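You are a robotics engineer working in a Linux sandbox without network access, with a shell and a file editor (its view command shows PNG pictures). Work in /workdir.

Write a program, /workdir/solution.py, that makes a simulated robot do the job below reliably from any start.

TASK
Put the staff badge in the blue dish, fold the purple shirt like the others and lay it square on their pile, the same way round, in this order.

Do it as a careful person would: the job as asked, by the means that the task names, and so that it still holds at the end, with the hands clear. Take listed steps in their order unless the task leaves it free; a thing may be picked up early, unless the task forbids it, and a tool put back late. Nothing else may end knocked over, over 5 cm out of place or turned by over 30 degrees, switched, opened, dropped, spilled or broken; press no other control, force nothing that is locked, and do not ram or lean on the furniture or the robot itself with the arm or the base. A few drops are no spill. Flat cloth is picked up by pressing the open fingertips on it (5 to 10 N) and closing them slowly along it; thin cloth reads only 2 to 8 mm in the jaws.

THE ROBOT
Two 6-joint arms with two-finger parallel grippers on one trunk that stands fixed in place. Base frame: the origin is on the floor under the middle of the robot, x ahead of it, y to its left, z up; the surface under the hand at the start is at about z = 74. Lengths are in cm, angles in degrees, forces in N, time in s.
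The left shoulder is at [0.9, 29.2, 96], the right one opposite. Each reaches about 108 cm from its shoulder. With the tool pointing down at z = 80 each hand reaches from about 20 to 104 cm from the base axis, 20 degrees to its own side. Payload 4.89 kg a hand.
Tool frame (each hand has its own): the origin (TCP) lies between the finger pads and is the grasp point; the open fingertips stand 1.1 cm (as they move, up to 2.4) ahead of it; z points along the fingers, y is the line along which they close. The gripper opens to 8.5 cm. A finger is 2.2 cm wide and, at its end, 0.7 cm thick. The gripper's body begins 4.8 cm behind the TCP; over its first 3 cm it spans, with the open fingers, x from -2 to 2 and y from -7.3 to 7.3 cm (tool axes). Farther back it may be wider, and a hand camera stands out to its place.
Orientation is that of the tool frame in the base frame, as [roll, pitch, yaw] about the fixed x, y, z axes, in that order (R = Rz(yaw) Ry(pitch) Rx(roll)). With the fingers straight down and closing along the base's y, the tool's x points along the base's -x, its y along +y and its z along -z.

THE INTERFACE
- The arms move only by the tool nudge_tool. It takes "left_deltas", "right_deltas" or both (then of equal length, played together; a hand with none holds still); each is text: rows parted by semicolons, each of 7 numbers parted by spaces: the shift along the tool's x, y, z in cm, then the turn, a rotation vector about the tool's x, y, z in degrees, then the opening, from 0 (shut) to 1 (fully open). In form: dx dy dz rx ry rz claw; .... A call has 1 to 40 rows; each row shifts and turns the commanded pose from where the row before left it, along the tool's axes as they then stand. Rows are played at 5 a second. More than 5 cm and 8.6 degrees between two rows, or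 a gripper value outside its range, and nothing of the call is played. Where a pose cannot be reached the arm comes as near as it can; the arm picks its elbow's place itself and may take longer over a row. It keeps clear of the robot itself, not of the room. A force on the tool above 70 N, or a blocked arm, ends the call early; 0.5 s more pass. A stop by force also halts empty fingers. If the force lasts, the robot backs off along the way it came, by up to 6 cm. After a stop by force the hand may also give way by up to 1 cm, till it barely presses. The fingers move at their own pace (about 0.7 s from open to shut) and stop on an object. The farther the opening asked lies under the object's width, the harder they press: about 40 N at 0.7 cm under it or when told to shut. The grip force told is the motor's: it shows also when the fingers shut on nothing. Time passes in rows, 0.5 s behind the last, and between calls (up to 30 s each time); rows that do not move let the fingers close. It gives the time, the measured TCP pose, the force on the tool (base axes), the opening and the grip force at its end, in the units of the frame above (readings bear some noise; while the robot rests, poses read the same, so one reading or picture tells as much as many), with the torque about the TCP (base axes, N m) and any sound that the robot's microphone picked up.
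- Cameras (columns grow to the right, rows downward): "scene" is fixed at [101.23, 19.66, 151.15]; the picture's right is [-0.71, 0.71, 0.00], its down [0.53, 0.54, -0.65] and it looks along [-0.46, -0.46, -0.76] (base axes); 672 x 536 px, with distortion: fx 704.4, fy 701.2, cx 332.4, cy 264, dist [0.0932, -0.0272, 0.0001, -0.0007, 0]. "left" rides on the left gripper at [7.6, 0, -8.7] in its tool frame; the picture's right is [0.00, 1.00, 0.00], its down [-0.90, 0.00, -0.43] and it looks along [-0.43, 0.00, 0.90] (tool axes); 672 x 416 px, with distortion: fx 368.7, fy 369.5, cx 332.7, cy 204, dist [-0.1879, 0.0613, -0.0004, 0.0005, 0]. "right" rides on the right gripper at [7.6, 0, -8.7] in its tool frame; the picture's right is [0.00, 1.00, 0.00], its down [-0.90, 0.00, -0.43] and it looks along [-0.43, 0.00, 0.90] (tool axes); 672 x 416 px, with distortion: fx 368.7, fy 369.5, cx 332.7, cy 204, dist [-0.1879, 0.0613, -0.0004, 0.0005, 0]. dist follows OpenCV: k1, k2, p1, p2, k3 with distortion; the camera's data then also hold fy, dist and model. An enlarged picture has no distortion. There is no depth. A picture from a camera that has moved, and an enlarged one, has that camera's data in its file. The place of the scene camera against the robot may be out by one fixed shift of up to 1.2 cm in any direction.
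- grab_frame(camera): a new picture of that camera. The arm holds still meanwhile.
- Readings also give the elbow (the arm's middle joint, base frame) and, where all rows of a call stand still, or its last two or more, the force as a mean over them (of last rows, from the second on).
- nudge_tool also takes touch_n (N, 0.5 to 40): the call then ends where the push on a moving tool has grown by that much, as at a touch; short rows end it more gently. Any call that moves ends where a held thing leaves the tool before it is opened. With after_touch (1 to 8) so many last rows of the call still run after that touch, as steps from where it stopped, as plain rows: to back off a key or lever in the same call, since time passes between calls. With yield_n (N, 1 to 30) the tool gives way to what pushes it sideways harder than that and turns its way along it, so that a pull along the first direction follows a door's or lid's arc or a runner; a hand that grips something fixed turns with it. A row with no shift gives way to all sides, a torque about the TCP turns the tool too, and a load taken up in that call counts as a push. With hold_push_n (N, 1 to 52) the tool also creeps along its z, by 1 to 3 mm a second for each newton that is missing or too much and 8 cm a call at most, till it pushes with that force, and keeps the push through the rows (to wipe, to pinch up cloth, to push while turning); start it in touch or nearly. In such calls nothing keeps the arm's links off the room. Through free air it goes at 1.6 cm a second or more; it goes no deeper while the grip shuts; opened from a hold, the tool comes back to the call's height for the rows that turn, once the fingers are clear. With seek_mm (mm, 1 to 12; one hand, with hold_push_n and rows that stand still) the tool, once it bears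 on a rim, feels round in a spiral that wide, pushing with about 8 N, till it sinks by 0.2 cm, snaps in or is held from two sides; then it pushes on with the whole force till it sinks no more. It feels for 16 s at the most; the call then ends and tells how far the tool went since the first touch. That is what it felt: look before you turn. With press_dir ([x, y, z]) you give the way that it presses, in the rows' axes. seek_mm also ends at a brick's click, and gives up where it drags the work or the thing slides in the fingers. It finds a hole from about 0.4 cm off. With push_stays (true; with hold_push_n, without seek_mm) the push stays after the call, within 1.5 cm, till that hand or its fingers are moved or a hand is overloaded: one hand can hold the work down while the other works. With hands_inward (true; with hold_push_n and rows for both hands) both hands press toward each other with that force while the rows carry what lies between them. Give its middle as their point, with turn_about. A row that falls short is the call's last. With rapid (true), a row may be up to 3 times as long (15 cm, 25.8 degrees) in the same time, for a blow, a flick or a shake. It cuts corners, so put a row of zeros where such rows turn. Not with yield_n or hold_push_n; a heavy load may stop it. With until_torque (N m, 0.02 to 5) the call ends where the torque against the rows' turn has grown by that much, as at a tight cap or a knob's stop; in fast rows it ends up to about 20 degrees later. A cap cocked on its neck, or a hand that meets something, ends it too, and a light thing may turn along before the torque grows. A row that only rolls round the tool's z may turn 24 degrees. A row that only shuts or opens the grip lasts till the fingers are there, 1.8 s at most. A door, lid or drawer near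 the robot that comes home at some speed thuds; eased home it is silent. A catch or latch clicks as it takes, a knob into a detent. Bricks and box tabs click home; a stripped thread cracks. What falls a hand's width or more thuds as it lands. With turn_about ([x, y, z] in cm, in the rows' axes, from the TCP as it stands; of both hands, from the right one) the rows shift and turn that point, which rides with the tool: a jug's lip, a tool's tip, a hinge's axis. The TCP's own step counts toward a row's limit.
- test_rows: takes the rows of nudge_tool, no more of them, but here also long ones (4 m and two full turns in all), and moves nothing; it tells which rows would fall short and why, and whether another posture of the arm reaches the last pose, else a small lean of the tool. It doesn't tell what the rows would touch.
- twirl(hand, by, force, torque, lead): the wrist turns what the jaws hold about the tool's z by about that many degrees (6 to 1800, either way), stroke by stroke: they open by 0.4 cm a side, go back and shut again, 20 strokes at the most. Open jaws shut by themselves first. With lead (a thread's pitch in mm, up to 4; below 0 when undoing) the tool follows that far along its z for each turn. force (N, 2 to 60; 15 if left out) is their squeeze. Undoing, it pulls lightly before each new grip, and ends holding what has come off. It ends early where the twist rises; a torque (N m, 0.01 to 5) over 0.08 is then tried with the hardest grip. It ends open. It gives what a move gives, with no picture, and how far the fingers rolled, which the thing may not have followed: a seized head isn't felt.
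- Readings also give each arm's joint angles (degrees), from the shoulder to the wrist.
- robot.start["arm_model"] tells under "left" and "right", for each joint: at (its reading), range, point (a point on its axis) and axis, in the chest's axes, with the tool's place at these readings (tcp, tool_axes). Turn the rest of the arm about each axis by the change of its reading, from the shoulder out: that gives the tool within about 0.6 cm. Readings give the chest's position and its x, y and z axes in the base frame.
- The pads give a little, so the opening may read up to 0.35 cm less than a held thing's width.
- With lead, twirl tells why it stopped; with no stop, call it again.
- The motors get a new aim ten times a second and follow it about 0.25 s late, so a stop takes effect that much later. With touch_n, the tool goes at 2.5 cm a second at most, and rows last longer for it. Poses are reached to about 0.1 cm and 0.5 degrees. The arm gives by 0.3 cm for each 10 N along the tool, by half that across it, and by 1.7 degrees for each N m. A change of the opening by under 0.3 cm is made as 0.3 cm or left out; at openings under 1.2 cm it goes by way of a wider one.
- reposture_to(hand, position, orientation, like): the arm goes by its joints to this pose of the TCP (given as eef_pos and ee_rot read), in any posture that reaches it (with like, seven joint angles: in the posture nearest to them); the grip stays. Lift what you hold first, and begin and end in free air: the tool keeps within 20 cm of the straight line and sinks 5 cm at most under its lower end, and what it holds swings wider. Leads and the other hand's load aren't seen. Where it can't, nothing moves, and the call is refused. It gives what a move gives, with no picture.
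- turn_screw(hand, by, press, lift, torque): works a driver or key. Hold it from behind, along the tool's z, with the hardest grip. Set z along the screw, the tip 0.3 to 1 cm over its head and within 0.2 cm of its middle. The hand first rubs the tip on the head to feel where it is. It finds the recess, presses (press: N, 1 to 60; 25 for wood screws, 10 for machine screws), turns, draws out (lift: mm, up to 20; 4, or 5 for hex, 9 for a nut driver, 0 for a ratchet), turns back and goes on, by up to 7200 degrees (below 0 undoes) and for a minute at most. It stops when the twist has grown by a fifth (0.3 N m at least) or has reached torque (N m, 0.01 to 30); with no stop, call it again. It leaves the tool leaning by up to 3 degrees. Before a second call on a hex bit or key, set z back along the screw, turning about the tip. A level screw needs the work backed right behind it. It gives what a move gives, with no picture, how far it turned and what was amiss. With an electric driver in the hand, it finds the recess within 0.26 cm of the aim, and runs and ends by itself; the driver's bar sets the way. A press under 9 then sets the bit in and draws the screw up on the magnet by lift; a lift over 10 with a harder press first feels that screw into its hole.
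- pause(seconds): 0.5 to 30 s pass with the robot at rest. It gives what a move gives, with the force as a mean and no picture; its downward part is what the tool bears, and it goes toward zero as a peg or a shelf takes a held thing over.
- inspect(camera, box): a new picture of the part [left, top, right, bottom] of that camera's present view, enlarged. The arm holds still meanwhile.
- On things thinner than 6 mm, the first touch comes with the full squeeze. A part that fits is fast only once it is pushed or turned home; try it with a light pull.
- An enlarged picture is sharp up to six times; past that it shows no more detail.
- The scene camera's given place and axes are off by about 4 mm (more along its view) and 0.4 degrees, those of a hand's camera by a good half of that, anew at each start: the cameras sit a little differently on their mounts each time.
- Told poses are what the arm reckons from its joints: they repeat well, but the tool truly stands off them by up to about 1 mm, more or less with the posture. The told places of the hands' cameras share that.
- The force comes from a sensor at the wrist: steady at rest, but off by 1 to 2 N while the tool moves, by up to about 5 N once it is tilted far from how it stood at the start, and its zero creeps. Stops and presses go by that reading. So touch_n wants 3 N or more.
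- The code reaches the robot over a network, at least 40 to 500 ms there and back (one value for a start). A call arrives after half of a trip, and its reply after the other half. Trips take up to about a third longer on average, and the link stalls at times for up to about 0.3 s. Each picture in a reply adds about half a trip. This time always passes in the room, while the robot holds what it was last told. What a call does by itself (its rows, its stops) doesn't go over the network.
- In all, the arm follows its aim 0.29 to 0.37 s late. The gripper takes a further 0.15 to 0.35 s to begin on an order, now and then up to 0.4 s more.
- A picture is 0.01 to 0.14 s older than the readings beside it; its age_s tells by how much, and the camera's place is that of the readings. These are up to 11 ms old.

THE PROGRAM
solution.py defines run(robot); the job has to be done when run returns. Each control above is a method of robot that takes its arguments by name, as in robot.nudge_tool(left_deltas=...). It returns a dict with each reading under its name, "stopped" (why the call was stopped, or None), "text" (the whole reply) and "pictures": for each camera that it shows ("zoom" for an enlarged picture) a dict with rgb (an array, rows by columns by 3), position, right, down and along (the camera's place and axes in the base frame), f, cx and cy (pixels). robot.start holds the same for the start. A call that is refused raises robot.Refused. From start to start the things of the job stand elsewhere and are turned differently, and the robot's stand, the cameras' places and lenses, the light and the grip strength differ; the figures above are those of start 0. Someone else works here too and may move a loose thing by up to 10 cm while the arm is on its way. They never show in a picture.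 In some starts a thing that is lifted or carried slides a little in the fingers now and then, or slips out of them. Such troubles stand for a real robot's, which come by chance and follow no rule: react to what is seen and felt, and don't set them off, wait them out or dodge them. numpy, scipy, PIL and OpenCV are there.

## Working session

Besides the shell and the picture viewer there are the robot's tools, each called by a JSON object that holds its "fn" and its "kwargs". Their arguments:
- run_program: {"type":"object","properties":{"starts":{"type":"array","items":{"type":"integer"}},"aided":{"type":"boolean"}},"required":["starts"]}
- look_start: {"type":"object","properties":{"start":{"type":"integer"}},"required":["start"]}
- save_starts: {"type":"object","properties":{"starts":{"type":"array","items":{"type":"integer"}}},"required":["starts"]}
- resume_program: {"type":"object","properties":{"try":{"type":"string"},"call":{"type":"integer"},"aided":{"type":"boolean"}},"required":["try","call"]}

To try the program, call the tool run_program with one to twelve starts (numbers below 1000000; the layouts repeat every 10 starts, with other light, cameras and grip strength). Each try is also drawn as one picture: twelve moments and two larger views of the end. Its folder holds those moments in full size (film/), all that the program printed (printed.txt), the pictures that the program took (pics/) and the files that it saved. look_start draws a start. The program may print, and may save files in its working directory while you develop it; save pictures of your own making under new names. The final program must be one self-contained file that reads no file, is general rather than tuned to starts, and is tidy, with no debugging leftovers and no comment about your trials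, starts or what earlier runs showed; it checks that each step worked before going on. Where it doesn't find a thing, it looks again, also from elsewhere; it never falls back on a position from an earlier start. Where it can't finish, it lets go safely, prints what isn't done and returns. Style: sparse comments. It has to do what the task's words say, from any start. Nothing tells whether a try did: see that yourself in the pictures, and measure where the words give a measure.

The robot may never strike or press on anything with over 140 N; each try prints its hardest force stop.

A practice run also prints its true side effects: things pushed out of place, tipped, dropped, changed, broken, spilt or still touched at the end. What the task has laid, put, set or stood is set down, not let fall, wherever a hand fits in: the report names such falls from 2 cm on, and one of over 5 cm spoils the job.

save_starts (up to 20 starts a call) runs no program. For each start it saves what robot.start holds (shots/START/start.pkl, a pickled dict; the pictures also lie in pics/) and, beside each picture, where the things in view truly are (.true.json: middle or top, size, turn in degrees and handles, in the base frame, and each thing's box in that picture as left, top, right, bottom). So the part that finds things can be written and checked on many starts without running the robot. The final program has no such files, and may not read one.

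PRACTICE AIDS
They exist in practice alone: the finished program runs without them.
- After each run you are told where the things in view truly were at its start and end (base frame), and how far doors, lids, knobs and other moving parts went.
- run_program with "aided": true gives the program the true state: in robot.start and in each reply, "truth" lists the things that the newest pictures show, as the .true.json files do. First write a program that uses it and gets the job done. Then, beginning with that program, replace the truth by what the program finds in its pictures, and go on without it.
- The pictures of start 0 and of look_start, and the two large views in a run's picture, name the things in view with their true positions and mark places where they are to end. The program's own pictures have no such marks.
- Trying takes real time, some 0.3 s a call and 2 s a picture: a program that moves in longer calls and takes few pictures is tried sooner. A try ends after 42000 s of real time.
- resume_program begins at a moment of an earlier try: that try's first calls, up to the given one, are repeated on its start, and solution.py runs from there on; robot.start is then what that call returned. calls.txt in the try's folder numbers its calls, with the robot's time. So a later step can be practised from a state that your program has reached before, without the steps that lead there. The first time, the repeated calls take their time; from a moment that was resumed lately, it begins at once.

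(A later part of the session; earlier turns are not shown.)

{"fn": "run_program", "kwargs": {"starts": [60,61,63,65,66,67,68,69,70,72,74,78], "aided": true}}

```text
start 60: the program ran to its end; ended at 238 s after 109 calls; force stops 0; side effects: none; picture: runs/022_start60/film.png
truly, at the start (base frame, cm): staff badge middle [69.8, -3.2, 74.8], turned -46.0 degrees; dish top [75.6, -47.1, 74.4], turned -110.0 degrees; purple work shirt middle [84.8, -19.8, 77.7], its own corners (two of the hem, then the upper outer ends) [[75.0, -23.8, 74.2], [84.3, -16.5, 74.3], [75.7, -8.5, 74.1], [80.0, -25.5, 74.1]], the middle of its top edge [95.5, -9.6, 74.2], 14% lying open
truly, at the end (base frame, cm): staff badge middle [75.5, -47.2, 75.2], turned -110.0 degrees; dish top [75.6, -47.1, 74.4], turned -110.0 degrees; purple work shirt middle [76.8, 29.6, 79.1], its own corners (two of the hem, then the upper outer ends) [[89.6, 31.9, 78.1], [89.2, 27.9, 78.3], [84.0, 36.8, 78.9], [81.5, 26.6, 78.0]], the middle of its top edge [95.6, 30.2, 78.2], 28% lying open; folded purple shirt middle [79.7, 28.9, 76.9], turned -89.0 degrees; folded purple shirt middle [81.5, 28.2, 74.9], turned -91.0 degrees; blue dish middle [75.6, -47.1, 75.2], turned -110.0 degrees
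 11.3 74.1)) neck (56.9 -13.6 66.5) top 78.1
#74 t162 r5381 side hang || l (65.7 -2.2 128.3) w0.52 F(1.2 -1.2 -1.4) | r (77.4 -22.6 133.2) w0.41 F(0.4 1.0 0.1)
    true own ((65.9 1.8 130.6) (63.1 0.8 86.7) (67.8 -7.1 75.9) (73.6 -5.8 119.5)) neck (68.1 5.3 111.6) top 135.5
#78 t172 r6113 side laid || l (53.6 -9.1 78.2) w0.52 F(1.4 -0.9 -0.3) | r (61.0 -31.9 79.0) w0.41 F(0.3 0.9 0.6)
    true own ((53.9 -5.2 80.4) (67.0 2.9 74.2) (64.6 -8.6 74.1) (64.3 -10.6 75.8)) neck (62.8 6.1 75.8) top 82.8
mid (83.9 -5.3 74.0)
#82 t179 r6479 laid -14.7 (1.6 0.1 -0.7 -0.9 -1.1 -1.2 -1.0) (34.1 34.7 36.5 36.9 36.2 32.0 19.4) || l (53.6 36.5 106.2) w8.47 F(0.1 -0.3 0.0) | r (77.1 -3.2 107.9) w8.51 F(0.2 0.2 0.0)
    true own ((59.2 -7.9 57.2) (67.0 2.9 74.2) (64.5 -8.5 74.1) (57.9 -20.4 52.3)) neck (62.3 7.3 74.2) top 77.4
#83 t179 r6482 cross (-14.9 -14.6 -14.0 -13.3 -13.0 -12.9) || l (53.6 36.5 106.2) w8.47 F(0.1 -0.3 0.0) | r (77.1 -3.2 107.9) w8.51 F(0.2 0.2 0.0)
#86 t190 r6832 pressed || l (77.0 5.8 74.4) w5.22 F(-0.8 1.1 6.2) | r (87.3 -17.4 74.6) w5.33 F(0.2 1.2 5.8)
    SLOW #87 472 s
#87 t193 r7304 crease || l (75.0 4.5 74.7) w0.67 F(4.1 2.4 13.2) | r (85.2 -18.7 74.7) w0.81 F(2.6 3.2 12.6)
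#88 t194 r7477 raised || l (73.0 3.4 80.0) w0.63 F(1.0 0.3 -0.1) | r (83.3 -19.8 80.0) w0.78 F(-0.3 1.2 -0.1)
    true own ((59.5 -6.9 56.2) (66.3 2.6 74.2) (63.4 -8.6 74.1) (58.2 -18.8 50.4)) neck (62.1 7.4 74.2) top 83.2
#91 t199 r7901 lifted || l (63.7 -2.5 110.7) w0.63 F(0.4 0.2 -1.0) | r (72.2 -25.7 110.7) w0.78 F(-0.1 0.4 -0.4)
    true own ((64.5 0.3 74.8) (63.4 0.1 101.4) (65.7 -7.3 92.1) (58.8 -11.2 65.7)) neck (60.6 4.3 100.1) top 113.7
    SLOW #93 386 s
#95 t206 r8779 swung || l (88.5 24.2 125.2) w0.59 F(0.3 -0.7 -1.1) | r (63.8 23.4 125.3) w0.70 F(1.3 -0.2 -0.3)
    true own ((91.0 20.7 90.3) (91.5 22.8 116.8) (84.6 22.7 106.8) (81.7 24.4 79.9)) neck (95.3 25.9 115.3) top 128.5
#100 t217 r9393 draped || l (88.6 19.0 79.6) w0.59 F(-0.6 0.7 0.4) | r (63.9 18.2 79.7) w0.70 F(1.3 -0.2 0.5)
#104 t224 r9515 top ((77.6 29.2) 37.3 28.4 1.5 0.9) ((77.6 29.4) 37.4 27.5 1.2 0.9) ((78.7 28.8) 35.1 27.3 1.6 0.9) || l (71.4 28.8 115.7) w8.51 F(0.6 0.9 -0.1) | r (58.1 -24.5 104.1) w8.51 F(0.1 0.6 0.5)
    true own ((89.6 31.9 78.1) (89.2 27.9 78.3) (84.0 36.8 78.9) (81.5 26.6 78.0)) neck (95.6 30.2 78.2) top 81.6
    final {'centre': [76.8, 29.6, 79.1], 'top_z': 81.6}
#109 t237 r9541 end || l (49.5 30.4 87.6) w8.51 F(-1.4 -1.6 -0.6) | r (57.9 -25.0 103.8) w8.51 F(0.3 0.4 0.8)

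start 61: the program ran to its end; ended at 224 s after 110 calls; force stops 0; side effects: none; picture: runs/022_start61/film.png
truly, at the start (base frame, cm): staff badge middle [70.0, 4.0, 74.8], turned -5.0 degrees; dish top [75.1, -51.5, 74.4], turned -85.0 degrees; purple work shirt middle [84.8, -19.8, 77.7], its own corners (two of the hem, then the upper outer ends) [[75.0, -23.8, 74.2], [84.3, -16.5, 74.3], [75.7, -8.5, 74.1], [80.0, -25.5, 74.1]], the middle of its top edge [95.5, -9.6, 74.2], 14% lying open; blue dish middle [75.1, -51.5, 75.2], turned -85.0 degrees
truly, at the end (base frame, cm): staff badge middle [75.3, -51.6, 75.2], turned -85.0 degrees; dish top [75.1, -51.5, 74.4], turned -85.0 degrees; purple work shirt middle [78.7, 30.3, 79.4], its own corners (two of the hem, then the upper outer ends) [[91.8, 28.5, 78.1], [91.5, 25.2, 78.3], [86.7, 35.5, 79.0], [83.4, 27.7, 78.0]], the middle of its top edge [97.3, 31.4, 78.1], 27% lying open; folded purple shirt middle [79.7, 28.9, 76.9], turned -89.0 degrees; folded purple shirt middle [81.5, 28.2, 74.9], turned -91.0 degrees; blue dish middle [75.1, -51.5, 75.2], turned -85.0 degrees; yellow tray middle [83.5, 55.5, 75.7], turned -90.0 degrees
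) (67.4 -36.0 74.1) (68.7 12.1 74.6)) neck (56.4 -11.7 66.1) top 78.7
#75 t152 r4469 side hang || l (65.5 -2.1 129.7) w0.41 F(-0.1 2.8 -3.5) | r (77.3 -22.5 132.7) w0.27 F(-1.0 -0.2 -0.1)
    true own ((66.9 -0.8 132.4) (62.4 0.7 86.8) (66.8 -6.0 75.3) (72.2 -5.4 116.4)) neck (62.0 4.1 111.7) top 134.5
#79 t161 r5153 side laid || l (52.4 -9.6 78.2) w0.41 F(0.5 3.1 -2.2) | r (61.7 -31.6 78.7) w0.27 F(0.2 0.3 0.3)
    true own ((53.9 -8.3 81.0) (71.2 5.9 74.2) (66.1 -5.3 74.1) (67.0 -8.4 75.8)) neck (62.3 4.7 74.2) top 81.6
mid (83.9 -5.1 74.0)
#83 t168 r5384 laid -14.4 (-2.6 -3.1 -3.4 -3.4 -3.2 -3.1 -3.0) (33.9 34.1 34.7 35.2 36.6 34.5 22.9) || l (53.4 36.6 105.9) w8.53 F(0.0 0.2 -0.4) | r (77.1 -3.1 107.8) w8.53 F(-0.1 -0.6 0.0)
    true own ((58.3 -10.9 59.2) (71.2 5.9 74.2) (66.1 -5.2 74.1) (66.6 -8.8 76.1)) neck (62.4 5.8 74.2) top 78.7
#84 t168 r5386 cross (-14.7 -14.5 -14.1 -14.0 -14.1 -14.1) || l (53.4 36.6 105.9) w8.53 F(0.0 0.2 -0.4) | r (77.1 -3.1 107.8) w8.53 F(-0.1 -0.6 0.0)
#87 t180 r5864 pressed || l (79.0 7.4 74.4) w4.32 F(-1.9 0.7 5.2) | r (91.2 -14.7 74.9) w4.21 F(0.1 -0.2 4.5)
#88 t182 r6064 crease || l (77.3 6.3 74.6) w0.59 F(2.4 1.5 8.0) | r (89.4 -15.7 74.9) w0.73 F(1.2 1.2 6.6)
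#89 t184 r6206 raised || l (75.5 5.3 80.0) w0.57 F(-0.6 0.4 -1.0) | r (87.6 -16.8 80.6) w0.43 F(0.0 -0.1 -0.3)
    true own ((58.5 -11.2 58.7) (70.8 5.9 74.9) (65.5 -5.2 74.1) (66.0 -8.8 76.2)) neck (61.8 6.0 74.3) top 82.4
#92 t188 r6523 lifted || l (67.0 -0.1 110.8) w0.57 F(-0.4 0.5 -0.8) | r (75.5 -23.2 110.8) w0.41 F(-0.2 -0.2 -0.2)
    true own ((62.1 0.7 74.2) (66.7 2.7 104.0) (68.1 -3.0 92.8) (60.3 -10.9 74.3)) neck (64.8 6.7 97.4) top 113.1
#96 t196 r7186 swung || l (90.7 23.6 126.4) w0.49 F(-0.2 0.6 -0.7) | r (66.2 23.1 126.5) w0.41 F(-1.2 -0.5 0.2)
    true own ((92.0 17.3 89.2) (93.9 22.4 119.9) (88.7 22.2 109.0) (83.7 27.2 79.6)) neck (97.9 23.6 114.1) top 129.7
#101 t205 r8255 draped || l (89.2 18.1 80.0) w0.49 F(-2.0 0.9 0.8) | r (64.8 17.7 80.1) w0.35 F(-1.7 -0.5 1.4)
#105 t212 r8513 top ((80.5 29.4) 36.7 27.7 -0.6 0.9) ((80.6 29.3) 36.8 27.3 0.4 0.9) ((79.5 28.7) 35.0 26.9 1.0 0.9) || l (72.0 28.6 115.5) w8.53 F(-0.5 0.0 -0.3) | r (58.0 -24.5 104.0) w8.53 F(-0.3 0.0 0.2)
    true own ((91.8 28.5 78.1) (91.5 25.2 78.3) (86.7 35.5 79.0) (83.4 27.7 78.0)) neck (97.3 31.4 78.1) top 82.9
    final {'centre': [78.7, 30.3, 79.4], 'top_z': 82.9}
#110 t224 r8568 end || l (50.5 30.4 87.9) w8.48 F(-0.5 1.7 2.2) | r (58.1 -25.0 103.8) w8.53 F(-0.3 -0.2 0.1)

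start 63: the simulator could not run this start; take another

start 65: the program ran to its end; ended at 224 s after 109 calls; force stops 0; side effects: none; picture: runs/022_start65/film.png
truly, at the start (base frame, cm): staff badge middle [69.8, -4.0, 74.8], turned -6.0 degrees; dish top [84.7, -45.4, 74.4], turned -66.0 degrees; purple work shirt middle [84.8, -19.8, 77.7], its own corners (two of the hem, then the upper outer ends) [[75.0, -23.8, 74.2], [84.3, -16.5, 74.3], [75.7, -8.5, 74.1], [80.0, -25.5, 74.1]], the middle of its top edge [95.5, -9.6, 74.2], 14% lying open; folded purple shirt middle [79.7, 28.9, 76.9], turned -89.0 degrees; folded purple shirt middle [81.5, 28.2, 74.9], turned -91.0 degrees
truly, at the end (base frame, cm): staff badge middle [85.0, -45.4, 75.2], turned -65.0 degrees; dish top [84.7, -45.4, 74.4], turned -66.0 degrees; purple work shirt middle [77.9, 29.7, 79.0], its own corners (two of the hem, then the upper outer ends) [[90.4, 33.2, 78.1], [90.6, 26.4, 78.3], [85.9, 34.4, 79.6], [81.9, 27.0, 78.0]], the middle of its top edge [96.9, 31.8, 78.1], 29% lying open; folded purple shirt middle [79.7, 28.9, 76.9], turned -89.0 degrees; folded purple shirt middle [81.5, 28.2, 74.9], turned -91.0 degrees; yellow tray middle [83.5, 55.5, 75.7], turned -90.0 degrees
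.5 -1.8 130.1) w0.48 F(-1.8 -1.1 1.5) | r (77.3 -22.4 134.2) w0.55 F(0.5 0.4 0.2)
    true own ((63.9 1.9 134.6) (62.3 -2.8 86.0) (67.1 -7.0 76.8) (75.4 -6.5 120.9)) neck (63.0 5.2 112.6) top 135.9
#78 t161 r5123 side laid || l (52.0 -9.5 78.3) w0.48 F(-1.0 -1.0 1.3) | r (60.5 -32.2 78.9) w0.55 F(0.8 0.4 0.3)
    true own ((50.1 -6.0 82.8) (70.0 1.8 74.2) (67.9 -7.1 74.1) (65.1 -11.3 75.7)) neck (61.7 5.3 74.2) top 82.8
mid (83.9 -4.9 74.1)
#82 t167 r5389 laid -16.8 (0.1 -0.9 -1.5 -1.9 -2.1 -2.1 -2.1) (34.4 35.3 36.1 37.3 38.3 35.3 22.7) || l (53.3 37.0 106.0) w8.52 F(-0.8 0.4 1.4) | r (77.2 -2.8 107.9) w8.52 F(0.9 -0.3 0.1)
    true own ((59.7 -7.6 58.3) (69.9 1.8 74.2) (67.7 -7.1 74.1) (63.2 -11.8 76.1)) neck (61.6 5.9 74.2) top 77.4
#83 t167 r5391 cross (-17.3 -16.8 -15.7 -15.3 -15.0 -14.7) || l (53.3 37.0 106.0) w8.52 F(-0.8 0.4 1.4) | r (77.2 -2.8 107.9) w8.52 F(0.9 -0.3 0.1)
#86 t177 r5701 pressed || l (78.7 4.6 74.5) w5.69 F(-1.8 1.2 6.4) | r (89.5 -18.3 74.5) w5.71 F(1.0 0.6 7.6)
#87 t180 r5940 crease || l (77.6 3.8 74.7) w0.84 F(-0.5 3.1 14.0) | r (88.3 -19.0 74.7) w0.79 F(2.3 1.7 14.7)
    SHORT #88 right (86.9 -19.9 83.1) (86.8 -20.0 82.2)
#88 t181 r6058 raised || l (75.7 2.8 80.0) w0.72 F(-0.8 0.8 0.2) | r (86.5 -20.1 79.8) w0.76 F(0.2 0.7 -0.6)
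    true own ((60.4 -6.8 58.6) (70.3 1.9 74.2) (67.7 -6.9 74.1) (63.3 -11.6 76.2)) neck (62.5 6.2 74.2) top 82.8
#91 t185 r6355 lifted || l (66.7 -2.9 110.7) w0.68 F(-0.7 0.4 -0.5) | r (75.0 -26.3 110.7) w0.76 F(0.7 0.2 -1.3)
    true own ((71.0 0.7 75.4) (66.5 -1.1 102.5) (68.6 -6.0 94.6) (59.1 -11.9 64.5)) neck (64.0 4.7 97.8) top 113.6
#95 t192 r6900 swung || l (88.9 23.9 125.7) w0.68 F(-0.7 0.2 0.0) | r (64.2 23.4 125.7) w0.72 F(0.1 -0.4 0.4)
    true own ((91.3 19.0 90.8) (91.2 23.0 118.2) (86.2 22.4 109.8) (82.1 27.0 78.8)) neck (96.6 23.3 113.3) top 129.0
    SLOW #97 352 s
    SLOW #99 362 s
    SLOW #100 410 s
#100 t204 r8271 draped || l (89.0 18.6 79.5) w0.68 F(-0.6 1.1 0.5) | r (64.3 18.0 79.5) w0.72 F(-0.8 -0.1 0.7)
#104 t211 r8605 top ((79.2 29.8) 36.9 28.3 0.6 0.9) ((79.2 29.8) 36.9 28.0 0.4 0.9) ((79.0 29.0) 34.9 26.9 1.4 0.9) || l (71.6 29.2 115.5) w8.52 F(-1.6 0.7 0.6) | r (58.0 -23.4 104.0) w8.52 F(0.5 0.5 0.1)
    true own ((90.4 33.2 78.1) (90.6 26.4 78.3) (85.9 34.4 79.6) (81.9 27.0 78.0)) neck (96.9 31.8 78.1) top 82.8
    final {'centre': [77.9, 29.7, 79.0], 'top_z': 82.8}
#109 t223 r8657 end || l (49.8 30.7 87.4) w8.52 F(1.6 -1.4 0.4) | r (58.0 -24.9 104.0) w8.47 F(0.5 0.1 -0.2)

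start 66: the program ran to its end; ended at 213 s after 108 calls; force stops 0; side effects: none; picture: runs/022_start66/film.png
truly, at the start (base frame, cm): staff badge middle [75.8, -9.6, 74.8], turned -33.0 degrees; dish top [77.6, -58.3, 74.4], turned -86.0 degrees; purple work shirt middle [84.8, -29.8, 77.7], its own corners (two of the hem, then the upper outer ends) [[75.0, -33.8, 74.2], [84.3, -26.5, 74.3], [75.7, -18.5, 74.1], [80.0, -35.5, 74.1]], the middle of its top edge [95.5, -19.6, 74.2], 14% lying open; folded purple shirt middle [79.7, 18.9, 76.9], turned -89.0 degrees; folded purple shirt middle [81.5, 18.2, 74.9], turned -91.0 degrees; blue dish middle [77.6, -58.3, 75.2], turned -86.0 degrees
truly, at the end (base frame, cm): staff badge middle [77.6, -58.5, 75.2], turned -86.0 degrees; dish top [77.6, -58.3, 74.4], turned -86.0 degrees; purple work shirt middle [72.1, 20.7, 79.8], its own corners (two of the hem, then the upper outer ends) [[71.5, 11.0, 78.1], [70.9, 24.8, 80.5], [84.9, 23.2, 80.1], [76.9, 16.6, 78.0]], the middle of its top edge [89.0, 23.6, 79.1], 26% lying open; folded purple shirt middle [79.7, 18.9, 76.9], turned -89.0 degrees; folded purple shirt middle [81.5, 18.2, 74.9], turned -91.0 degrees; yellow tray middle [83.5, 45.5, 75.7], turned -90.0 degrees
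#73 t144 r5005 side hang || l (65.6 -12.2 129.4) w0.48 F(0.4 1.7 -2.2) | r (77.6 -32.9 131.8) w0.38 F(0.0 0.2 -0.5)
    true own ((66.5 -8.6 132.6) (62.6 -7.2 88.1) (68.2 -16.6 75.9) (72.4 -14.0 117.4)) neck (70.4 -7.6 112.0) top 134.1
#77 t153 r5616 side laid || l (52.8 -19.5 78.3) w0.48 F(0.8 2.1 -1.5) | r (62.5 -41.7 78.8) w0.35 F(0.3 -0.1 0.4)
    true own ((54.3 -15.9 80.9) (70.8 -2.3 74.1) (69.6 -15.9 74.1) (65.1 -18.4 75.1)) neck (65.2 -8.6 75.3) top 82.7
mid (84.0 -15.4 74.0)
#81 t160 r5925 laid -14.9 (0.0 -2.2 -3.6 -4.0 -4.0 -3.8 -2.5) (32.6 33.5 33.8 34.2 34.2 34.2 24.1) || l (53.4 26.4 106.1) w8.51 F(-0.1 0.4 0.0) | r (77.3 -13.4 107.9) w8.51 F(-0.1 -0.5 0.2)
    true own ((58.0 -19.0 56.1) (70.8 -2.3 74.1) (69.6 -15.9 74.1) (64.6 -18.8 75.5)) neck (64.7 -8.5 75.1) top 78.7
#82 t160 r5927 cross (-14.6 -15.0 -14.2 -13.9 -13.7 -13.6) || l (53.4 26.4 106.1) w8.51 F(-0.1 0.4 0.0) | r (77.3 -13.4 107.9) w8.51 F(-0.1 -0.5 0.2)
#85 t170 r6279 pressed || l (80.1 -2.9 74.4) w4.22 F(-0.5 0.6 4.4) | r (89.3 -26.7 74.4) w4.29 F(-0.4 0.2 6.1)
#86 t173 r6511 crease || l (78.4 -3.9 74.5) w0.35 F(2.6 1.1 6.7) | r (87.7 -27.7 74.6) w0.67 F(2.3 1.6 8.1)
#87 t174 r6600 raised || l (76.4 -4.9 80.1) w0.35 F(0.1 0.4 -0.8) | r (85.8 -28.9 80.0) w0.61 F(0.0 0.5 -0.6)
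    true own ((58.3 -18.3 55.5) (71.0 -2.0 74.7) (69.1 -16.1 74.1) (63.7 -18.9 75.7)) neck (64.2 -8.6 74.9) top 82.7
#90 t178 r6978 lifted || l (66.6 -11.0 110.5) w0.35 F(0.0 -0.1 -0.9) | r (75.2 -34.6 110.5) w0.61 F(-0.2 -0.2 -1.4)
    true own ((58.2 -16.4 74.8) (67.1 -6.0 103.4) (70.4 -14.1 94.5) (60.9 -27.1 75.7)) neck (60.8 -13.6 96.3) top 112.6
#94 t184 r7573 swung || l (89.3 14.0 126.1) w0.35 F(-0.4 0.8 -1.1) | r (64.3 13.3 126.1) w0.58 F(0.3 0.5 -3.1)
    true own ((69.5 9.3 78.9) (71.0 11.3 97.6) (85.2 12.7 110.6) (76.8 16.7 78.0)) neck (89.2 19.7 111.7) top 128.5
#99 t194 r8611 draped || l (89.4 8.1 79.5) w0.35 F(0.1 -1.4 1.0) | r (64.4 7.4 79.5) w0.58 F(0.3 1.5 -2.6)
#103 t201 r8779 top ((76.2 19.3) 38.2 27.5 0.0 0.9) ((76.1 19.3) 38.6 26.5 -1.2 0.9) ((79.0 18.8) 34.9 27.1 1.6 0.9) || l (71.6 18.9 115.4) w8.48 F(0.4 -0.3 -0.5) | r (58.1 -34.5 104.0) w8.48 F(0.0 -0.2 -0.2)
CHECK the shirt does not lie square on the pile
    true own ((71.5 11.0 78.1) (70.9 24.8 80.5) (84.9 23.2 80.1) (76.9 16.6 78.0)) neck (89.0 23.6 79.1) top 84.3
    final {'centre': [72.1, 20.7, 79.8], 'top_z': 84.3}
#108 t212 r8830 end || l (50.0 20.5 87.4) w8.48 F(0.8 -3.0 1.1) | r (58.1 -25.1 103.8) w8.48 F(-0.3 -0.1 -0.9)

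start 67: the program ran to its end; ended at 257 s after 110 calls; force stops 0; side effects: none; picture: runs/022_start67/film.png
truly, at the start (base frame, cm): staff badge middle [72.7, -4.9, 74.8], turned -2.0 degrees; dish top [90.7, -51.1, 74.4], turned -86.0 degrees; purple work shirt middle [89.8, -24.8, 77.7], its own corners (two of the hem, then the upper outer ends) [[80.0, -28.8, 74.2], [89.3, -21.5, 74.3], [80.7, -13.5, 74.1], [85.0, -30.5, 74.1]], the middle of its top edge [100.5, -14.6, 74.2], 14% lying open
truly, at the end (base frame, cm): staff badge middle [90.9, -51.4, 75.2], turned -86.0 degrees; dish top [90.7, -51.1, 74.4], turned -86.0 degrees; purple work shirt middle [79.8, 25.9, 79.4], its own corners (two of the hem, then the upper outer ends) [[80.3, 20.7, 78.1], [76.2, 34.8, 79.2], [89.6, 30.4, 78.4], [89.3, 22.6, 78.0]], the middle of its top edge [102.2, 24.5, 78.2], 30% lying open; folded purple shirt middle [84.7, 23.9, 76.9], turned -89.0 degrees; folded purple shirt middle [86.5, 23.2, 74.9], turned -91.0 degrees
 t179 r5306 side laid || l (56.2 -15.7 78.4) w0.40 F(2.4 -2.0 1.2) | r (67.8 -37.6 78.6) w0.44 F(-0.1 1.0 0.2)
    true own ((55.3 -13.3 81.5) (76.6 -3.5 74.2) (74.0 -14.0 74.1) (64.5 -13.2 74.9)) neck (72.0 -2.0 76.2) top 81.7
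mid (89.2 -11.0 74.0)
#83 t186 r5553 laid -17.3 (0.1 -1.3 -2.3 -2.7 -3.2 -3.6 -3.3) (34.1 35.6 36.7 38.3 37.8 36.8 25.8) || l (58.3 31.2 106.1) w8.52 F(-0.1 -0.4 0.3) | r (80.8 -9.0 108.2) w8.52 F(-0.2 0.0 0.1)
    true own ((64.1 -14.9 58.4) (76.6 -3.5 74.2) (73.9 -14.0 74.1) (62.2 -24.7 52.4)) neck (69.9 0.0 76.1) top 77.6
#84 t186 r5556 cross (-17.4 -17.2 -16.6 -15.9 -15.2 -14.6) || l (58.3 31.2 106.1) w8.52 F(-0.1 -0.4 0.3) | r (80.8 -9.0 108.2) w8.52 F(-0.2 0.0 0.1)
    WARN #84 right row 14/18 m -1.0 (95.1 -24.8 89.9) (3.2 77.2 0.0 76.0 92.8 -116.6) spare -0.7 right -39.7
    SHORT #85 left (85.5 -1.1 80.1) (85.2 -0.8 90.1)
    SHORT #85 right (95.1 -24.8 79.9) (93.9 -23.8 91.1)
    SLOW #87 342 s
#87 t206 r6046 pressed || l (85.4 -1.2 74.4) w5.68 F(0.1 -0.2 6.4) | r (95.0 -24.7 74.9) w5.60 F(0.1 0.9 3.9)
#88 t208 r6240 crease || l (84.3 -1.9 74.6) w0.44 F(2.6 0.0 11.0) | r (93.8 -25.4 74.9) w0.72 F(-1.5 1.9 9.7)
#89 t211 r6400 raised || l (82.4 -2.9 79.9) w0.40 F(0.4 -0.4 0.0) | r (92.1 -26.4 80.5) w0.68 F(-0.4 0.5 -0.8)
    true own ((64.2 -14.3 58.9) (77.1 -3.6 74.2) (74.1 -13.9 74.1) (62.2 -23.7 52.7)) neck (70.3 0.5 76.3) top 83.2
#92 t215 r6670 lifted || l (72.7 -9.0 110.7) w0.40 F(0.1 -0.4 -0.6) | r (81.3 -32.3 110.8) w0.68 F(0.2 0.4 -1.3)
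    true own ((66.7 -17.1 75.3) (83.4 -24.9 87.7) (76.4 -12.9 92.9) (63.6 -19.3 65.7)) neck (68.7 -2.5 98.6) top 113.6
#96 t223 r7389 swung || l (95.0 19.2 126.0) w0.40 F(-0.5 -0.1 -0.3) | r (70.2 18.6 126.2) w0.68 F(-3.1 -0.7 -0.3)
    true own ((80.7 19.5 82.5) (76.7 15.1 102.5) (91.1 18.3 108.9) (89.4 19.5 79.9)) neck (101.6 21.5 115.5) top 129.7
#101 t234 r8477 draped || l (93.7 12.9 79.6) w0.40 F(-1.1 1.2 -1.0) | r (68.9 12.2 79.6) w0.64 F(-4.7 0.9 0.7)
#105 t240 r8718 top ((82.7 24.2) 40.9 29.1 1.1 0.9) ((82.7 24.3) 40.9 28.3 1.5 0.9) ((83.7 23.7) 35.5 27.5 1.6 0.9) || l (76.4 23.7 115.6) w8.52 F(-0.2 -0.1 0.4) | r (62.9 -29.7 104.1) w8.52 F(0.0 0.0 -0.3)
CHECK the shirt does not lie square on the pile
    true own ((80.3 20.7 78.1) (76.2 34.8 79.2) (89.6 30.4 78.4) (89.3 22.6 78.0)) neck (102.2 24.5 78.2) top 82.9
    final {'centre': [79.8, 25.9, 79.4], 'top_z': 82.9}
#110 t256 r8776 end || l (54.6 25.5 87.5) w8.52 F(-0.3 0.3 -1.0) | r (58.0 -25.0 103.8) w8.52 F(-0.5 0.1 0.3)

start 68: the program ran to its end; ended at 222 s after 109 calls; force stops 0; side effects: none; picture: runs/022_start68/film.png
truly, at the start (base frame, cm): staff badge middle [68.3, -11.7, 74.8], turned -20.0 degrees; dish top [80.0, -58.9, 74.4], turned -119.0 degrees; purple work shirt middle [84.8, -29.8, 77.7], its own corners (two of the hem, then the upper outer ends) [[75.0, -33.8, 74.2], [84.3, -26.5, 74.3], [75.7, -18.5, 74.1], [80.0, -35.5, 74.1]], the middle of its top edge [95.5, -19.6, 74.2], 14% lying open; folded purple shirt middle [79.7, 18.9, 76.9], turned -89.0 degrees; folded purple shirt middle [81.5, 18.2, 74.9], turned -91.0 degrees; blue dish middle [80.0, -58.9, 75.2], turned -119.0 degrees
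truly, at the end (base frame, cm): staff badge middle [80.1, -59.1, 75.2], turned -119.0 degrees; dish top [80.0, -58.9, 74.4], turned -119.0 degrees; purple work shirt middle [78.1, 19.4, 79.1], its own corners (two of the hem, then the upper outer ends) [[91.8, 22.7, 78.5], [91.4, 12.0, 78.4], [83.7, 25.2, 78.9], [83.1, 16.2, 78.0]], the middle of its top edge [96.4, 20.9, 78.2], 27% lying open; folded purple shirt middle [79.7, 18.9, 76.9], turned -89.0 degrees; folded purple shirt middle [81.5, 18.2, 74.9], turned -91.0 degrees; yellow tray middle [83.5, 45.5, 75.7], turned -90.0 degrees
) top 78.2
#74 t149 r4855 side hang || l (65.7 -12.5 129.0) w0.52 F(0.6 1.2 -0.3) | r (77.9 -33.6 132.0) w0.52 F(-0.7 0.8 -0.7)
    true own ((67.7 -11.4 132.7) (64.2 -10.7 87.8) (70.1 -18.2 75.5) (71.9 -14.3 118.8)) neck (68.2 -6.7 110.8) top 134.7
#78 t159 r5626 side laid || l (52.9 -19.7 78.3) w0.52 F(0.8 2.2 0.6) | r (62.5 -42.5 78.8) w0.52 F(-0.2 0.8 0.7)
    true own ((54.9 -18.6 82.0) (73.1 -5.4 74.2) (69.6 -18.8 74.1) (63.1 -19.4 75.3)) neck (64.2 -6.5 76.5) top 84.1
mid (84.1 -15.9 74.0)
#82 t166 r5958 laid -15.6 (0.9 -0.4 -1.2 -1.6 -1.8 -2.0 -1.1) (33.1 34.3 35.1 36.9 36.6 33.8 21.7) || l (53.6 26.1 106.0) w8.53 F(-0.6 -0.1 0.5) | r (77.4 -13.9 108.0) w8.53 F(-0.6 0.3 0.7)
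    true own ((58.8 -18.8 57.4) (73.0 -5.4 74.2) (69.3 -18.8 74.1) (57.6 -31.2 51.6)) neck (62.3 -3.9 74.2) top 77.4
#83 t166 r5960 cross (-16.0 -15.5 -14.6 -14.0 -13.6 -13.2) || l (53.6 26.1 106.0) w8.53 F(-0.6 -0.1 0.5) | r (77.4 -13.9 108.0) w8.53 F(-0.6 0.3 0.7)
#86 t177 r6335 pressed || l (78.3 -5.4 74.5) w5.25 F(-1.8 1.4 7.7) | r (88.5 -28.6 74.4) w5.25 F(0.0 0.9 6.4)
#87 t180 r6561 crease || l (76.2 -6.7 74.8) w0.81 F(3.8 1.4 14.6) | r (86.4 -29.9 74.6) w0.81 F(1.4 2.9 12.9)
#88 t181 r6658 raised || l (74.3 -7.7 80.0) w0.75 F(0.1 0.6 0.4) | r (84.4 -31.0 79.9) w0.73 F(-0.8 0.8 0.5)
    true own ((58.9 -18.1 56.5) (72.6 -5.7 76.0) (68.5 -19.1 74.1) (58.0 -29.9 50.1)) neck (62.1 -3.9 74.2) top 83.0
#91 t185 r7124 lifted || l (64.9 -13.6 110.6) w0.75 F(0.0 -0.2 -0.8) | r (73.4 -37.0 110.7) w0.73 F(-0.6 1.0 -0.2)
    true own ((59.5 -13.8 74.8) (65.6 -10.9 106.4) (69.5 -18.7 93.6) (59.1 -23.6 64.2)) neck (60.8 -7.3 98.4) top 113.7
#95 t191 r7780 swung || l (90.2 14.0 125.2) w0.75 F(-0.2 0.0 -0.8) | r (65.3 13.5 125.2) w0.73 F(0.7 -0.1 0.0)
    true own ((93.0 12.4 89.0) (92.7 12.4 122.1) (85.1 11.7 108.5) (83.2 17.0 78.7)) neck (96.5 17.3 113.7) top 128.5
    SLOW #97 375 s
    SLOW #98 426 s
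#100 t203 r8986 draped || l (88.8 8.5 79.5) w0.75 F(-0.6 0.0 -0.1) | r (64.0 8.2 79.5) w0.68 F(-0.1 2.1 0.7)
#104 t210 r9129 top ((79.2 19.2) 36.5 28.7 1.0 0.9) ((79.2 19.2) 36.5 27.9 1.0 0.9) ((79.1 18.6) 35.6 27.4 1.0 0.9) || l (71.8 18.5 115.6) w8.53 F(0.1 0.1 1.2) | r (58.1 -34.8 104.1) w8.53 F(-0.7 0.1 0.1)
    true own ((91.8 22.7 78.5) (91.4 12.0 78.4) (83.7 25.2 78.9) (83.1 16.2 78.0)) neck (96.4 20.9 78.2) top 81.6
    final {'centre': [78.1, 19.4, 79.1], 'top_z': 81.6}
#109 t222 r9172 end || l (49.9 20.3 87.4) w8.53 F(1.4 0.1 -2.3) | r (58.0 -25.1 103.8) w8.53 F(-0.8 0.0 0.3)

start 69: the program ran to its end; ended at 284 s after 124 calls; force stops 0; side effects: none; picture: runs/022_start69/film.png
truly, at the start (base frame, cm): staff badge middle [71.5, -3.0, 74.8], turned 7.0 degrees; dish top [85.1, -52.9, 74.4], turned -81.0 degrees; purple work shirt middle [84.8, -29.8, 77.7], its own corners (two of the hem, then the upper outer ends) [[75.0, -33.8, 74.2], [84.3, -26.5, 74.3], [75.7, -18.5, 74.1], [80.0, -35.5, 74.1]], the middle of its top edge [95.5, -19.6, 74.2], 14% lying open; folded purple shirt middle [79.7, 18.9, 76.9], turned -89.0 degrees; folded purple shirt middle [81.5, 18.2, 74.9], turned -91.0 degrees
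truly, at the end (base frame, cm): staff badge middle [85.2, -52.8, 75.2], turned -81.0 degrees; dish top [85.1, -52.9, 74.4], turned -81.0 degrees; purple work shirt middle [76.8, 20.1, 79.3], its own corners (two of the hem, then the upper outer ends) [[87.9, 21.0, 78.1], [91.9, 17.7, 78.1], [87.6, 25.8, 79.3], [76.8, 17.1, 78.0]], the middle of its top edge [95.1, 22.3, 78.1], 28% lying open; folded purple shirt middle [79.7, 18.9, 76.9], turned -89.0 degrees; folded purple shirt middle [81.5, 18.2, 74.9], turned -91.0 degrees; yellow tray middle [83.5, 45.5, 75.7], turned -90.0 degrees
.1)) neck (55.3 -20.7 67.0) top 77.9
#89 t202 r5337 side hang || l (65.6 -12.4 128.5) w0.39 F(1.6 1.4 -1.0) | r (77.3 -32.9 132.5) w0.39 F(-0.1 0.4 0.0)
    true own ((67.3 -9.4 129.5) (61.7 -8.2 87.2) (65.5 -15.0 75.9) (74.4 -17.9 116.2)) neck (62.9 -5.4 112.5) top 133.5
#93 t212 r5952 side laid || l (53.6 -19.3 78.3) w0.39 F(1.8 2.0 -1.0) | r (61.9 -41.7 78.9) w0.39 F(0.2 1.5 0.2)
    true own ((55.8 -16.6 79.7) (67.8 -4.6 74.2) (63.6 -15.5 74.1) (68.9 -21.4 76.1)) neck (61.6 -5.6 74.2) top 82.0
mid (83.9 -15.4 74.1)
#97 t220 r6247 laid -14.7 (0.6 -0.6 -1.4 -1.9 -1.9 -1.7 -1.6) (33.6 33.7 34.2 35.4 36.1 32.9 20.8) || l (53.4 26.4 106.2) w8.51 F(0.0 0.9 -0.4) | r (77.3 -13.4 107.9) w8.48 F(0.7 1.0 0.3)
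    true own ((58.6 -20.5 58.5) (67.8 -4.5 74.2) (63.7 -15.5 74.1) (68.3 -21.7 76.3)) neck (61.7 -4.9 74.2) top 77.9
#98 t220 r6250 cross (-14.7 -14.7 -14.6 -14.2 -14.3 -14.5) || l (53.4 26.4 106.2) w8.51 F(0.0 0.9 -0.4) | r (77.3 -13.4 107.9) w8.48 F(0.7 1.0 0.3)
#101 t231 r6618 pressed || l (78.0 -3.8 74.4) w4.23 F(-0.3 2.3 4.8) | r (88.5 -26.9 74.6) w4.23 F(0.5 2.0 8.6)
    SLOW #102 476 s
#102 t235 r7094 crease || l (76.3 -4.9 74.6) w0.84 F(2.8 2.4 7.6) | r (86.9 -27.9 74.7) w0.59 F(2.5 3.2 11.1)
#103 t237 r7389 raised || l (74.4 -6.0 80.1) w0.48 F(0.0 1.4 -0.2) | r (85.0 -29.0 80.1) w0.56 F(0.8 0.7 0.1)
    true own ((58.7 -20.9 57.8) (67.3 -4.9 74.2) (62.9 -15.8 74.1) (67.5 -22.0 76.5)) neck (61.2 -5.0 74.2) top 82.5
#106 t242 r7803 lifted || l (65.3 -11.7 110.7) w0.48 F(0.3 0.9 -0.6) | r (73.8 -35.1 110.7) w0.56 F(0.4 0.7 -0.3)
    true own ((62.6 -12.4 74.2) (65.6 -7.5 101.4) (66.8 -13.2 92.2) (66.4 -24.7 74.1)) neck (62.8 -6.0 96.7) top 112.9
#110 t250 r8626 swung || l (89.4 13.6 126.0) w0.48 F(-0.9 0.5 0.5) | r (64.6 13.1 126.0) w0.53 F(0.9 0.2 0.5)
    true own ((89.0 9.0 90.0) (92.9 12.3 117.2) (88.6 10.9 108.2) (77.0 16.0 80.1)) neck (95.4 14.8 113.0) top 129.0
#115 t262 r9511 draped || l (89.5 7.9 79.6) w0.45 F(-0.3 -0.3 -0.4) | r (64.6 7.3 79.6) w0.53 F(0.4 0.5 1.6)
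#119 t269 r9574 top ((78.4 19.2) 37.5 27.8 0.0 0.9) ((78.4 19.2) 37.5 27.1 0.3 0.9) ((79.4 18.6) 34.9 27.0 1.2 0.9) || l (72.0 18.5 115.6) w8.51 F(0.0 1.0 -0.5) | r (57.9 -33.0 104.1) w8.51 F(0.7 0.9 0.6)
    true own ((87.9 21.0 78.1) (91.9 17.7 78.1) (87.6 25.8 79.3) (76.8 17.1 78.0)) neck (95.1 22.3 78.1) top 81.8
    final {'centre': [76.8, 20.1, 79.3], 'top_z': 81.8}
#124 t283 r9598 end || l (50.3 20.3 87.5) w8.51 F(0.7 -3.5 -0.7) | r (58.0 -25.0 103.9) w8.51 F(-0.2 0.6 0.3)

start 70: the program ran to its end; ended at 260 s after 109 calls; force stops 0; side effects: none; picture: runs/022_start70/film.png
truly, at the start (base frame, cm): staff badge middle [69.8, -3.2, 74.8], turned -46.0 degrees; dish top [75.6, -47.1, 74.4], turned -110.0 degrees; purple work shirt middle [84.8, -19.8, 77.7], its own corners (two of the hem, then the upper outer ends) [[75.0, -23.8, 74.2], [84.3, -16.5, 74.3], [75.7, -8.5, 74.1], [80.0, -25.5, 74.1]], the middle of its top edge [95.5, -9.6, 74.2], 14% lying open; folded purple shirt middle [79.7, 28.9, 76.9], turned -89.0 degrees; folded purple shirt middle [81.5, 28.2, 74.9], turned -91.0 degrees; blue dish middle [75.6, -47.1, 75.2], turned -110.0 degrees
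truly, at the end (base frame, cm): staff badge middle [75.8, -47.2, 75.2], turned -110.0 degrees; dish top [75.6, -47.1, 74.4], turned -110.0 degrees; purple work shirt middle [78.2, 29.3, 79.2], its own corners (two of the hem, then the upper outer ends) [[92.7, 32.2, 78.1], [92.7, 26.7, 78.1], [85.6, 36.7, 78.9], [81.6, 26.9, 78.0]], the middle of its top edge [96.0, 28.8, 78.1], 27% lying open; folded purple shirt middle [79.7, 28.9, 76.9], turned -89.0 degrees; folded purple shirt middle [81.5, 28.2, 74.9], turned -91.0 degrees; blue dish middle [75.6, -47.1, 75.2], turned -110.0 degrees; yellow tray middle [83.5, 55.5, 75.7], turned -90.0 degrees
  SLOW #72 337 s
#74 t173 r5220 side hang || l (65.5 -2.3 129.3) w0.36 F(1.7 -1.1 0.3) | r (77.2 -22.9 132.8) w0.25 F(-0.5 0.1 -2.0)
    true own ((65.7 1.1 131.1) (63.2 2.9 87.7) (65.9 -6.0 75.6) (73.5 -6.0 116.2)) neck (65.1 4.3 112.4) top 134.1
#78 t183 r5814 side laid || l (52.7 -9.5 78.2) w0.36 F(1.9 -0.3 1.5) | r (61.5 -32.1 78.8) w0.25 F(0.2 0.2 -0.4)
    true own ((53.6 -6.0 80.1) (67.6 6.0 74.1) (62.7 -7.4 74.1) (67.4 -9.4 75.7)) neck (61.6 4.2 74.8) top 82.1
mid (83.8 -5.3 74.0)
#82 t191 r6101 laid -13.8 (-0.8 -1.2 -1.5 -1.5 -1.1 -0.8 -0.3) (33.3 33.9 34.3 35.6 35.2 30.8 18.7) || l (53.3 36.4 106.0) w8.47 F(0.3 0.8 0.1) | r (77.2 -3.4 107.8) w8.51 F(-0.1 -0.2 -0.2)
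    true own ((58.4 -10.1 57.0) (67.7 6.0 74.1) (62.7 -7.4 74.1) (66.8 -9.9 76.6)) neck (61.8 5.3 74.3) top 77.4
#83 t191 r6104 cross (-13.9 -13.7 -13.7 -13.6 -13.7 -13.8) || l (53.3 36.4 106.0) w8.47 F(0.3 0.8 0.1) | r (77.2 -3.4 107.8) w8.51 F(-0.1 -0.2 -0.2)
#86 t205 r6456 pressed || l (76.1 6.3 74.4) w5.64 F(-0.7 2.2 7.1) | r (88.7 -15.7 74.5) w5.60 F(0.6 -0.5 5.0)
#87 t208 r6677 crease || l (75.0 5.6 74.6) w0.84 F(2.5 1.9 15.9) | r (87.6 -16.3 74.6) w0.76 F(1.7 0.9 11.8)
#88 t209 r6865 raised || l (73.1 4.6 79.8) w0.68 F(0.9 0.2 -0.4) | r (85.7 -17.4 79.9) w0.72 F(-0.1 -0.2 -0.5)
    true own ((58.4 -9.6 57.5) (68.4 6.3 74.2) (63.0 -6.9 74.1) (67.2 -9.4 76.4)) neck (62.2 5.9 74.3) top 82.9
    SLOW #90 366 s
#91 t215 r7493 lifted || l (64.9 -0.6 110.6) w0.68 F(0.5 0.4 0.2) | r (73.5 -23.9 110.6) w0.72 F(-0.4 -0.2 -0.7)
    true own ((64.2 2.1 74.2) (65.5 3.3 102.6) (67.1 -5.0 91.3) (62.0 -14.5 74.1)) neck (61.4 5.0 100.0) top 113.5
    SLOW #94 339 s
    SLOW #95 393 s
#95 t226 r8535 swung || l (90.9 23.6 125.5) w0.68 F(0.8 -0.3 -0.4) | r (66.2 23.1 125.3) w0.68 F(-0.5 -0.6 0.8)
    true own ((94.3 22.5 89.8) (96.0 21.0 118.8) (87.3 22.2 106.3) (82.0 25.4 81.4)) neck (96.7 26.2 116.1) top 128.9
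#100 t237 r9255 draped || l (89.4 18.1 79.2) w0.68 F(0.2 1.9 1.7) | r (64.7 17.5 79.2) w0.68 F(-0.3 -0.4 1.8)
#104 t245 r9406 top ((79.7 29.0) 35.4 27.8 1.1 0.9) ((79.7 28.8) 35.2 27.4 2.4 0.9) ((79.3 28.6) 34.7 26.9 1.1 0.9) || l (71.9 28.6 115.7) w8.51 F(0.6 0.4 0.0) | r (57.9 -24.5 104.0) w8.51 F(-0.3 0.3 -0.3)
    true own ((92.7 32.2 78.1) (92.7 26.7 78.1) (85.6 36.7 78.9) (81.6 26.9 78.0)) neck (96.0 28.8 78.1) top 82.7
    final {'centre': [78.2, 29.3, 79.2], 'top_z': 82.7}
#109 t259 r9442 end || l (50.3 30.1 87.1) w8.51 F(0.5 1.0 -0.4) | r (58.0 -25.1 103.8) w8.51 F(-0.1 -0.2 -0.1)

start 72: the program ran to its end; ended at 221 s after 109 calls; force stops 0; side effects: none; picture: runs/022_start72/film.png
truly, at the start (base frame, cm): staff badge middle [76.8, -7.5, 74.8], turned -28.0 degrees; dish top [82.4, -46.5, 74.4], turned -69.0 degrees; purple work shirt middle [89.8, -24.8, 77.7], its own corners (two of the hem, then the upper outer ends) [[80.0, -28.8, 74.2], [89.3, -21.5, 74.3], [80.7, -13.5, 74.1], [85.0, -30.5, 74.1]], the middle of its top edge [100.5, -14.6, 74.2], 14% lying open
truly, at the end (base frame, cm): staff badge middle [82.7, -46.7, 75.2], turned -69.0 degrees; dish top [82.4, -46.5, 74.4], turned -69.0 degrees; purple work shirt middle [81.9, 24.4, 79.2], its own corners (two of the hem, then the upper outer ends) [[94.3, 23.0, 78.1], [97.1, 20.0, 78.1], [89.6, 30.3, 78.9], [86.9, 21.7, 78.0]], the middle of its top edge [100.2, 26.3, 78.1], 26% lying open; folded purple shirt middle [84.7, 23.9, 76.9], turned -89.0 degrees; folded purple shirt middle [86.5, 23.2, 74.9], turned -91.0 degrees; blue dish middle [82.4, -46.5, 75.2], turned -69.0 degrees; yellow tray middle [88.5, 50.5, 75.7], turned -90.0 degrees
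5.2 4.6 75.0)) neck (60.9 -16.4 67.5) top 77.8
#74 t148 r4365 side hang || l (70.6 -7.5 128.4) w0.49 F(-2.5 0.9 -2.1) | r (83.0 -28.8 132.5) w0.42 F(0.3 0.1 -2.2)
    true own ((71.9 -3.8 131.7) (67.7 -4.8 88.0) (72.7 -12.1 75.5) (73.9 -7.4 130.4)) neck (71.0 -0.6 111.2) top 133.7
#78 t157 r5057 side laid || l (58.3 -14.6 78.2) w0.49 F(-2.1 2.0 -2.2) | r (67.0 -38.0 78.9) w0.34 F(0.1 0.3 -0.2)
    true own ((59.3 -10.7 81.1) (76.1 1.0 74.1) (71.4 -11.3 74.1) (61.7 -15.2 79.9)) neck (68.1 0.1 75.5) top 83.0
mid (89.2 -11.0 74.0)
#82 t164 r5287 laid -15.1 (0.1 -1.1 -1.9 -2.4 -2.7 -3.0 -2.4) (33.5 34.2 35.0 36.6 36.6 35.5 23.0) || l (58.3 31.1 106.1) w8.51 F(0.4 0.4 0.6) | r (80.9 -9.1 108.3) w8.51 F(-0.4 0.3 0.1)
    true own ((64.3 -13.6 56.3) (76.1 1.0 74.1) (71.3 -11.2 74.1) (63.1 -26.0 52.0)) neck (67.9 1.0 74.2) top 77.3
#83 t164 r5288 cross (-15.4 -15.0 -14.2 -13.8 -13.4 -13.0) || l (58.3 31.1 106.1) w8.51 F(0.4 0.4 0.6) | r (80.9 -9.1 108.3) w8.51 F(-0.4 0.3 0.1)
#86 t175 r5534 pressed || l (83.9 0.5 74.4) w5.28 F(0.2 0.5 4.0) | r (94.0 -22.9 75.0) w5.21 F(0.5 0.2 3.3)
#87 t177 r5756 crease || l (81.8 -0.8 74.6) w0.72 F(3.2 0.8 11.3) | r (91.7 -24.1 75.0) w0.76 F(1.2 2.2 6.7)
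#88 t178 r5854 raised || l (79.9 -1.9 79.9) w0.68 F(0.2 0.3 -0.2) | r (90.0 -25.2 80.6) w0.68 F(-0.6 1.0 -1.2)
    true own ((64.5 -12.8 55.6) (76.2 0.8 74.6) (70.4 -11.3 74.1) (63.5 -24.8 50.5)) neck (67.5 1.2 74.3) top 82.9
#91 t182 r6084 lifted || l (70.4 -7.8 110.8) w0.68 F(0.9 -0.1 -1.0) | r (78.9 -31.1 110.9) w0.68 F(-0.3 0.2 -1.1)
    true own ((63.7 -8.1 73.5) (70.1 -4.0 104.6) (72.7 -11.8 93.3) (63.7 -17.4 64.2)) neck (66.7 -1.5 98.7) top 113.6
#95 t189 r6520 swung || l (93.4 19.0 124.7) w0.65 F(-1.2 0.5 -1.9) | r (68.7 18.3 124.7) w0.68 F(2.2 -0.9 -2.6)
    true own ((96.0 15.7 87.3) (98.0 17.5 119.4) (90.3 16.5 107.5) (87.0 21.6 78.2)) neck (99.9 21.8 113.5) top 128.4
    SLOW #98 443 s
#100 t201 r7694 draped || l (93.6 13.7 79.1) w0.68 F(2.9 3.6 5.1) | r (68.8 13.0 79.0) w0.68 F(2.5 0.5 -0.4)
#104 t208 r7974 top ((82.7 23.6) 36.7 28.0 2.0 0.9) ((82.6 23.8) 37.0 27.0 0.8 0.9) ((83.7 23.6) 35.4 27.4 1.4 0.9) || l (76.3 23.6 115.5) w8.51 F(0.4 1.2 0.1) | r (63.0 -27.3 104.1) w8.51 F(0.0 0.5 -0.5)
    true own ((94.3 23.0 78.1) (97.1 20.0 78.1) (89.6 30.3 78.9) (86.9 21.7 78.0)) neck (100.2 26.3 78.1) top 81.6
    final {'centre': [81.9, 24.4, 79.2], 'top_z': 81.6}
#109 t221 r8024 end || l (54.6 25.3 86.8) w8.51 F(3.2 3.4 1.4) | r (57.9 -25.0 104.0) w8.51 F(0.8 -0.2 0.2)

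start 74: the program ran to its end; ended at 246 s after 121 calls; force stops 0; side effects: none; picture: runs/022_start74/film.png
truly, at the start (base frame, cm): staff badge middle [66.2, -13.0, 74.8], turned -9.0 degrees; dish top [85.0, -55.2, 74.4], turned -58.0 degrees; purple work shirt middle [84.8, -29.8, 77.7], its own corners (two of the hem, then the upper outer ends) [[75.0, -33.8, 74.2], [84.3, -26.5, 74.3], [75.7, -18.5, 74.1], [80.0, -35.5, 74.1]], the middle of its top edge [95.5, -19.6, 74.2], 14% lying open; folded purple shirt middle [79.7, 18.9, 76.9], turned -89.0 degrees; folded purple shirt middle [81.5, 18.2, 74.9], turned -91.0 degrees
truly, at the end (base frame, cm): staff badge middle [85.1, -55.1, 75.2], turned -58.0 degrees; dish top [85.0, -55.2, 74.4], turned -58.0 degrees; purple work shirt middle [78.1, 19.2, 79.2], its own corners (two of the hem, then the upper outer ends) [[91.3, 21.3, 78.1], [93.6, 15.9, 78.1], [83.4, 25.9, 78.9], [83.0, 18.3, 78.0]], the middle of its top edge [96.7, 19.4, 78.1], 28% lying open; folded purple shirt middle [79.7, 18.9, 76.9], turned -89.0 degrees; folded purple shirt middle [81.5, 18.2, 74.9], turned -91.0 degrees; yellow tray middle [83.5, 45.5, 75.7], turned -90.0 degrees
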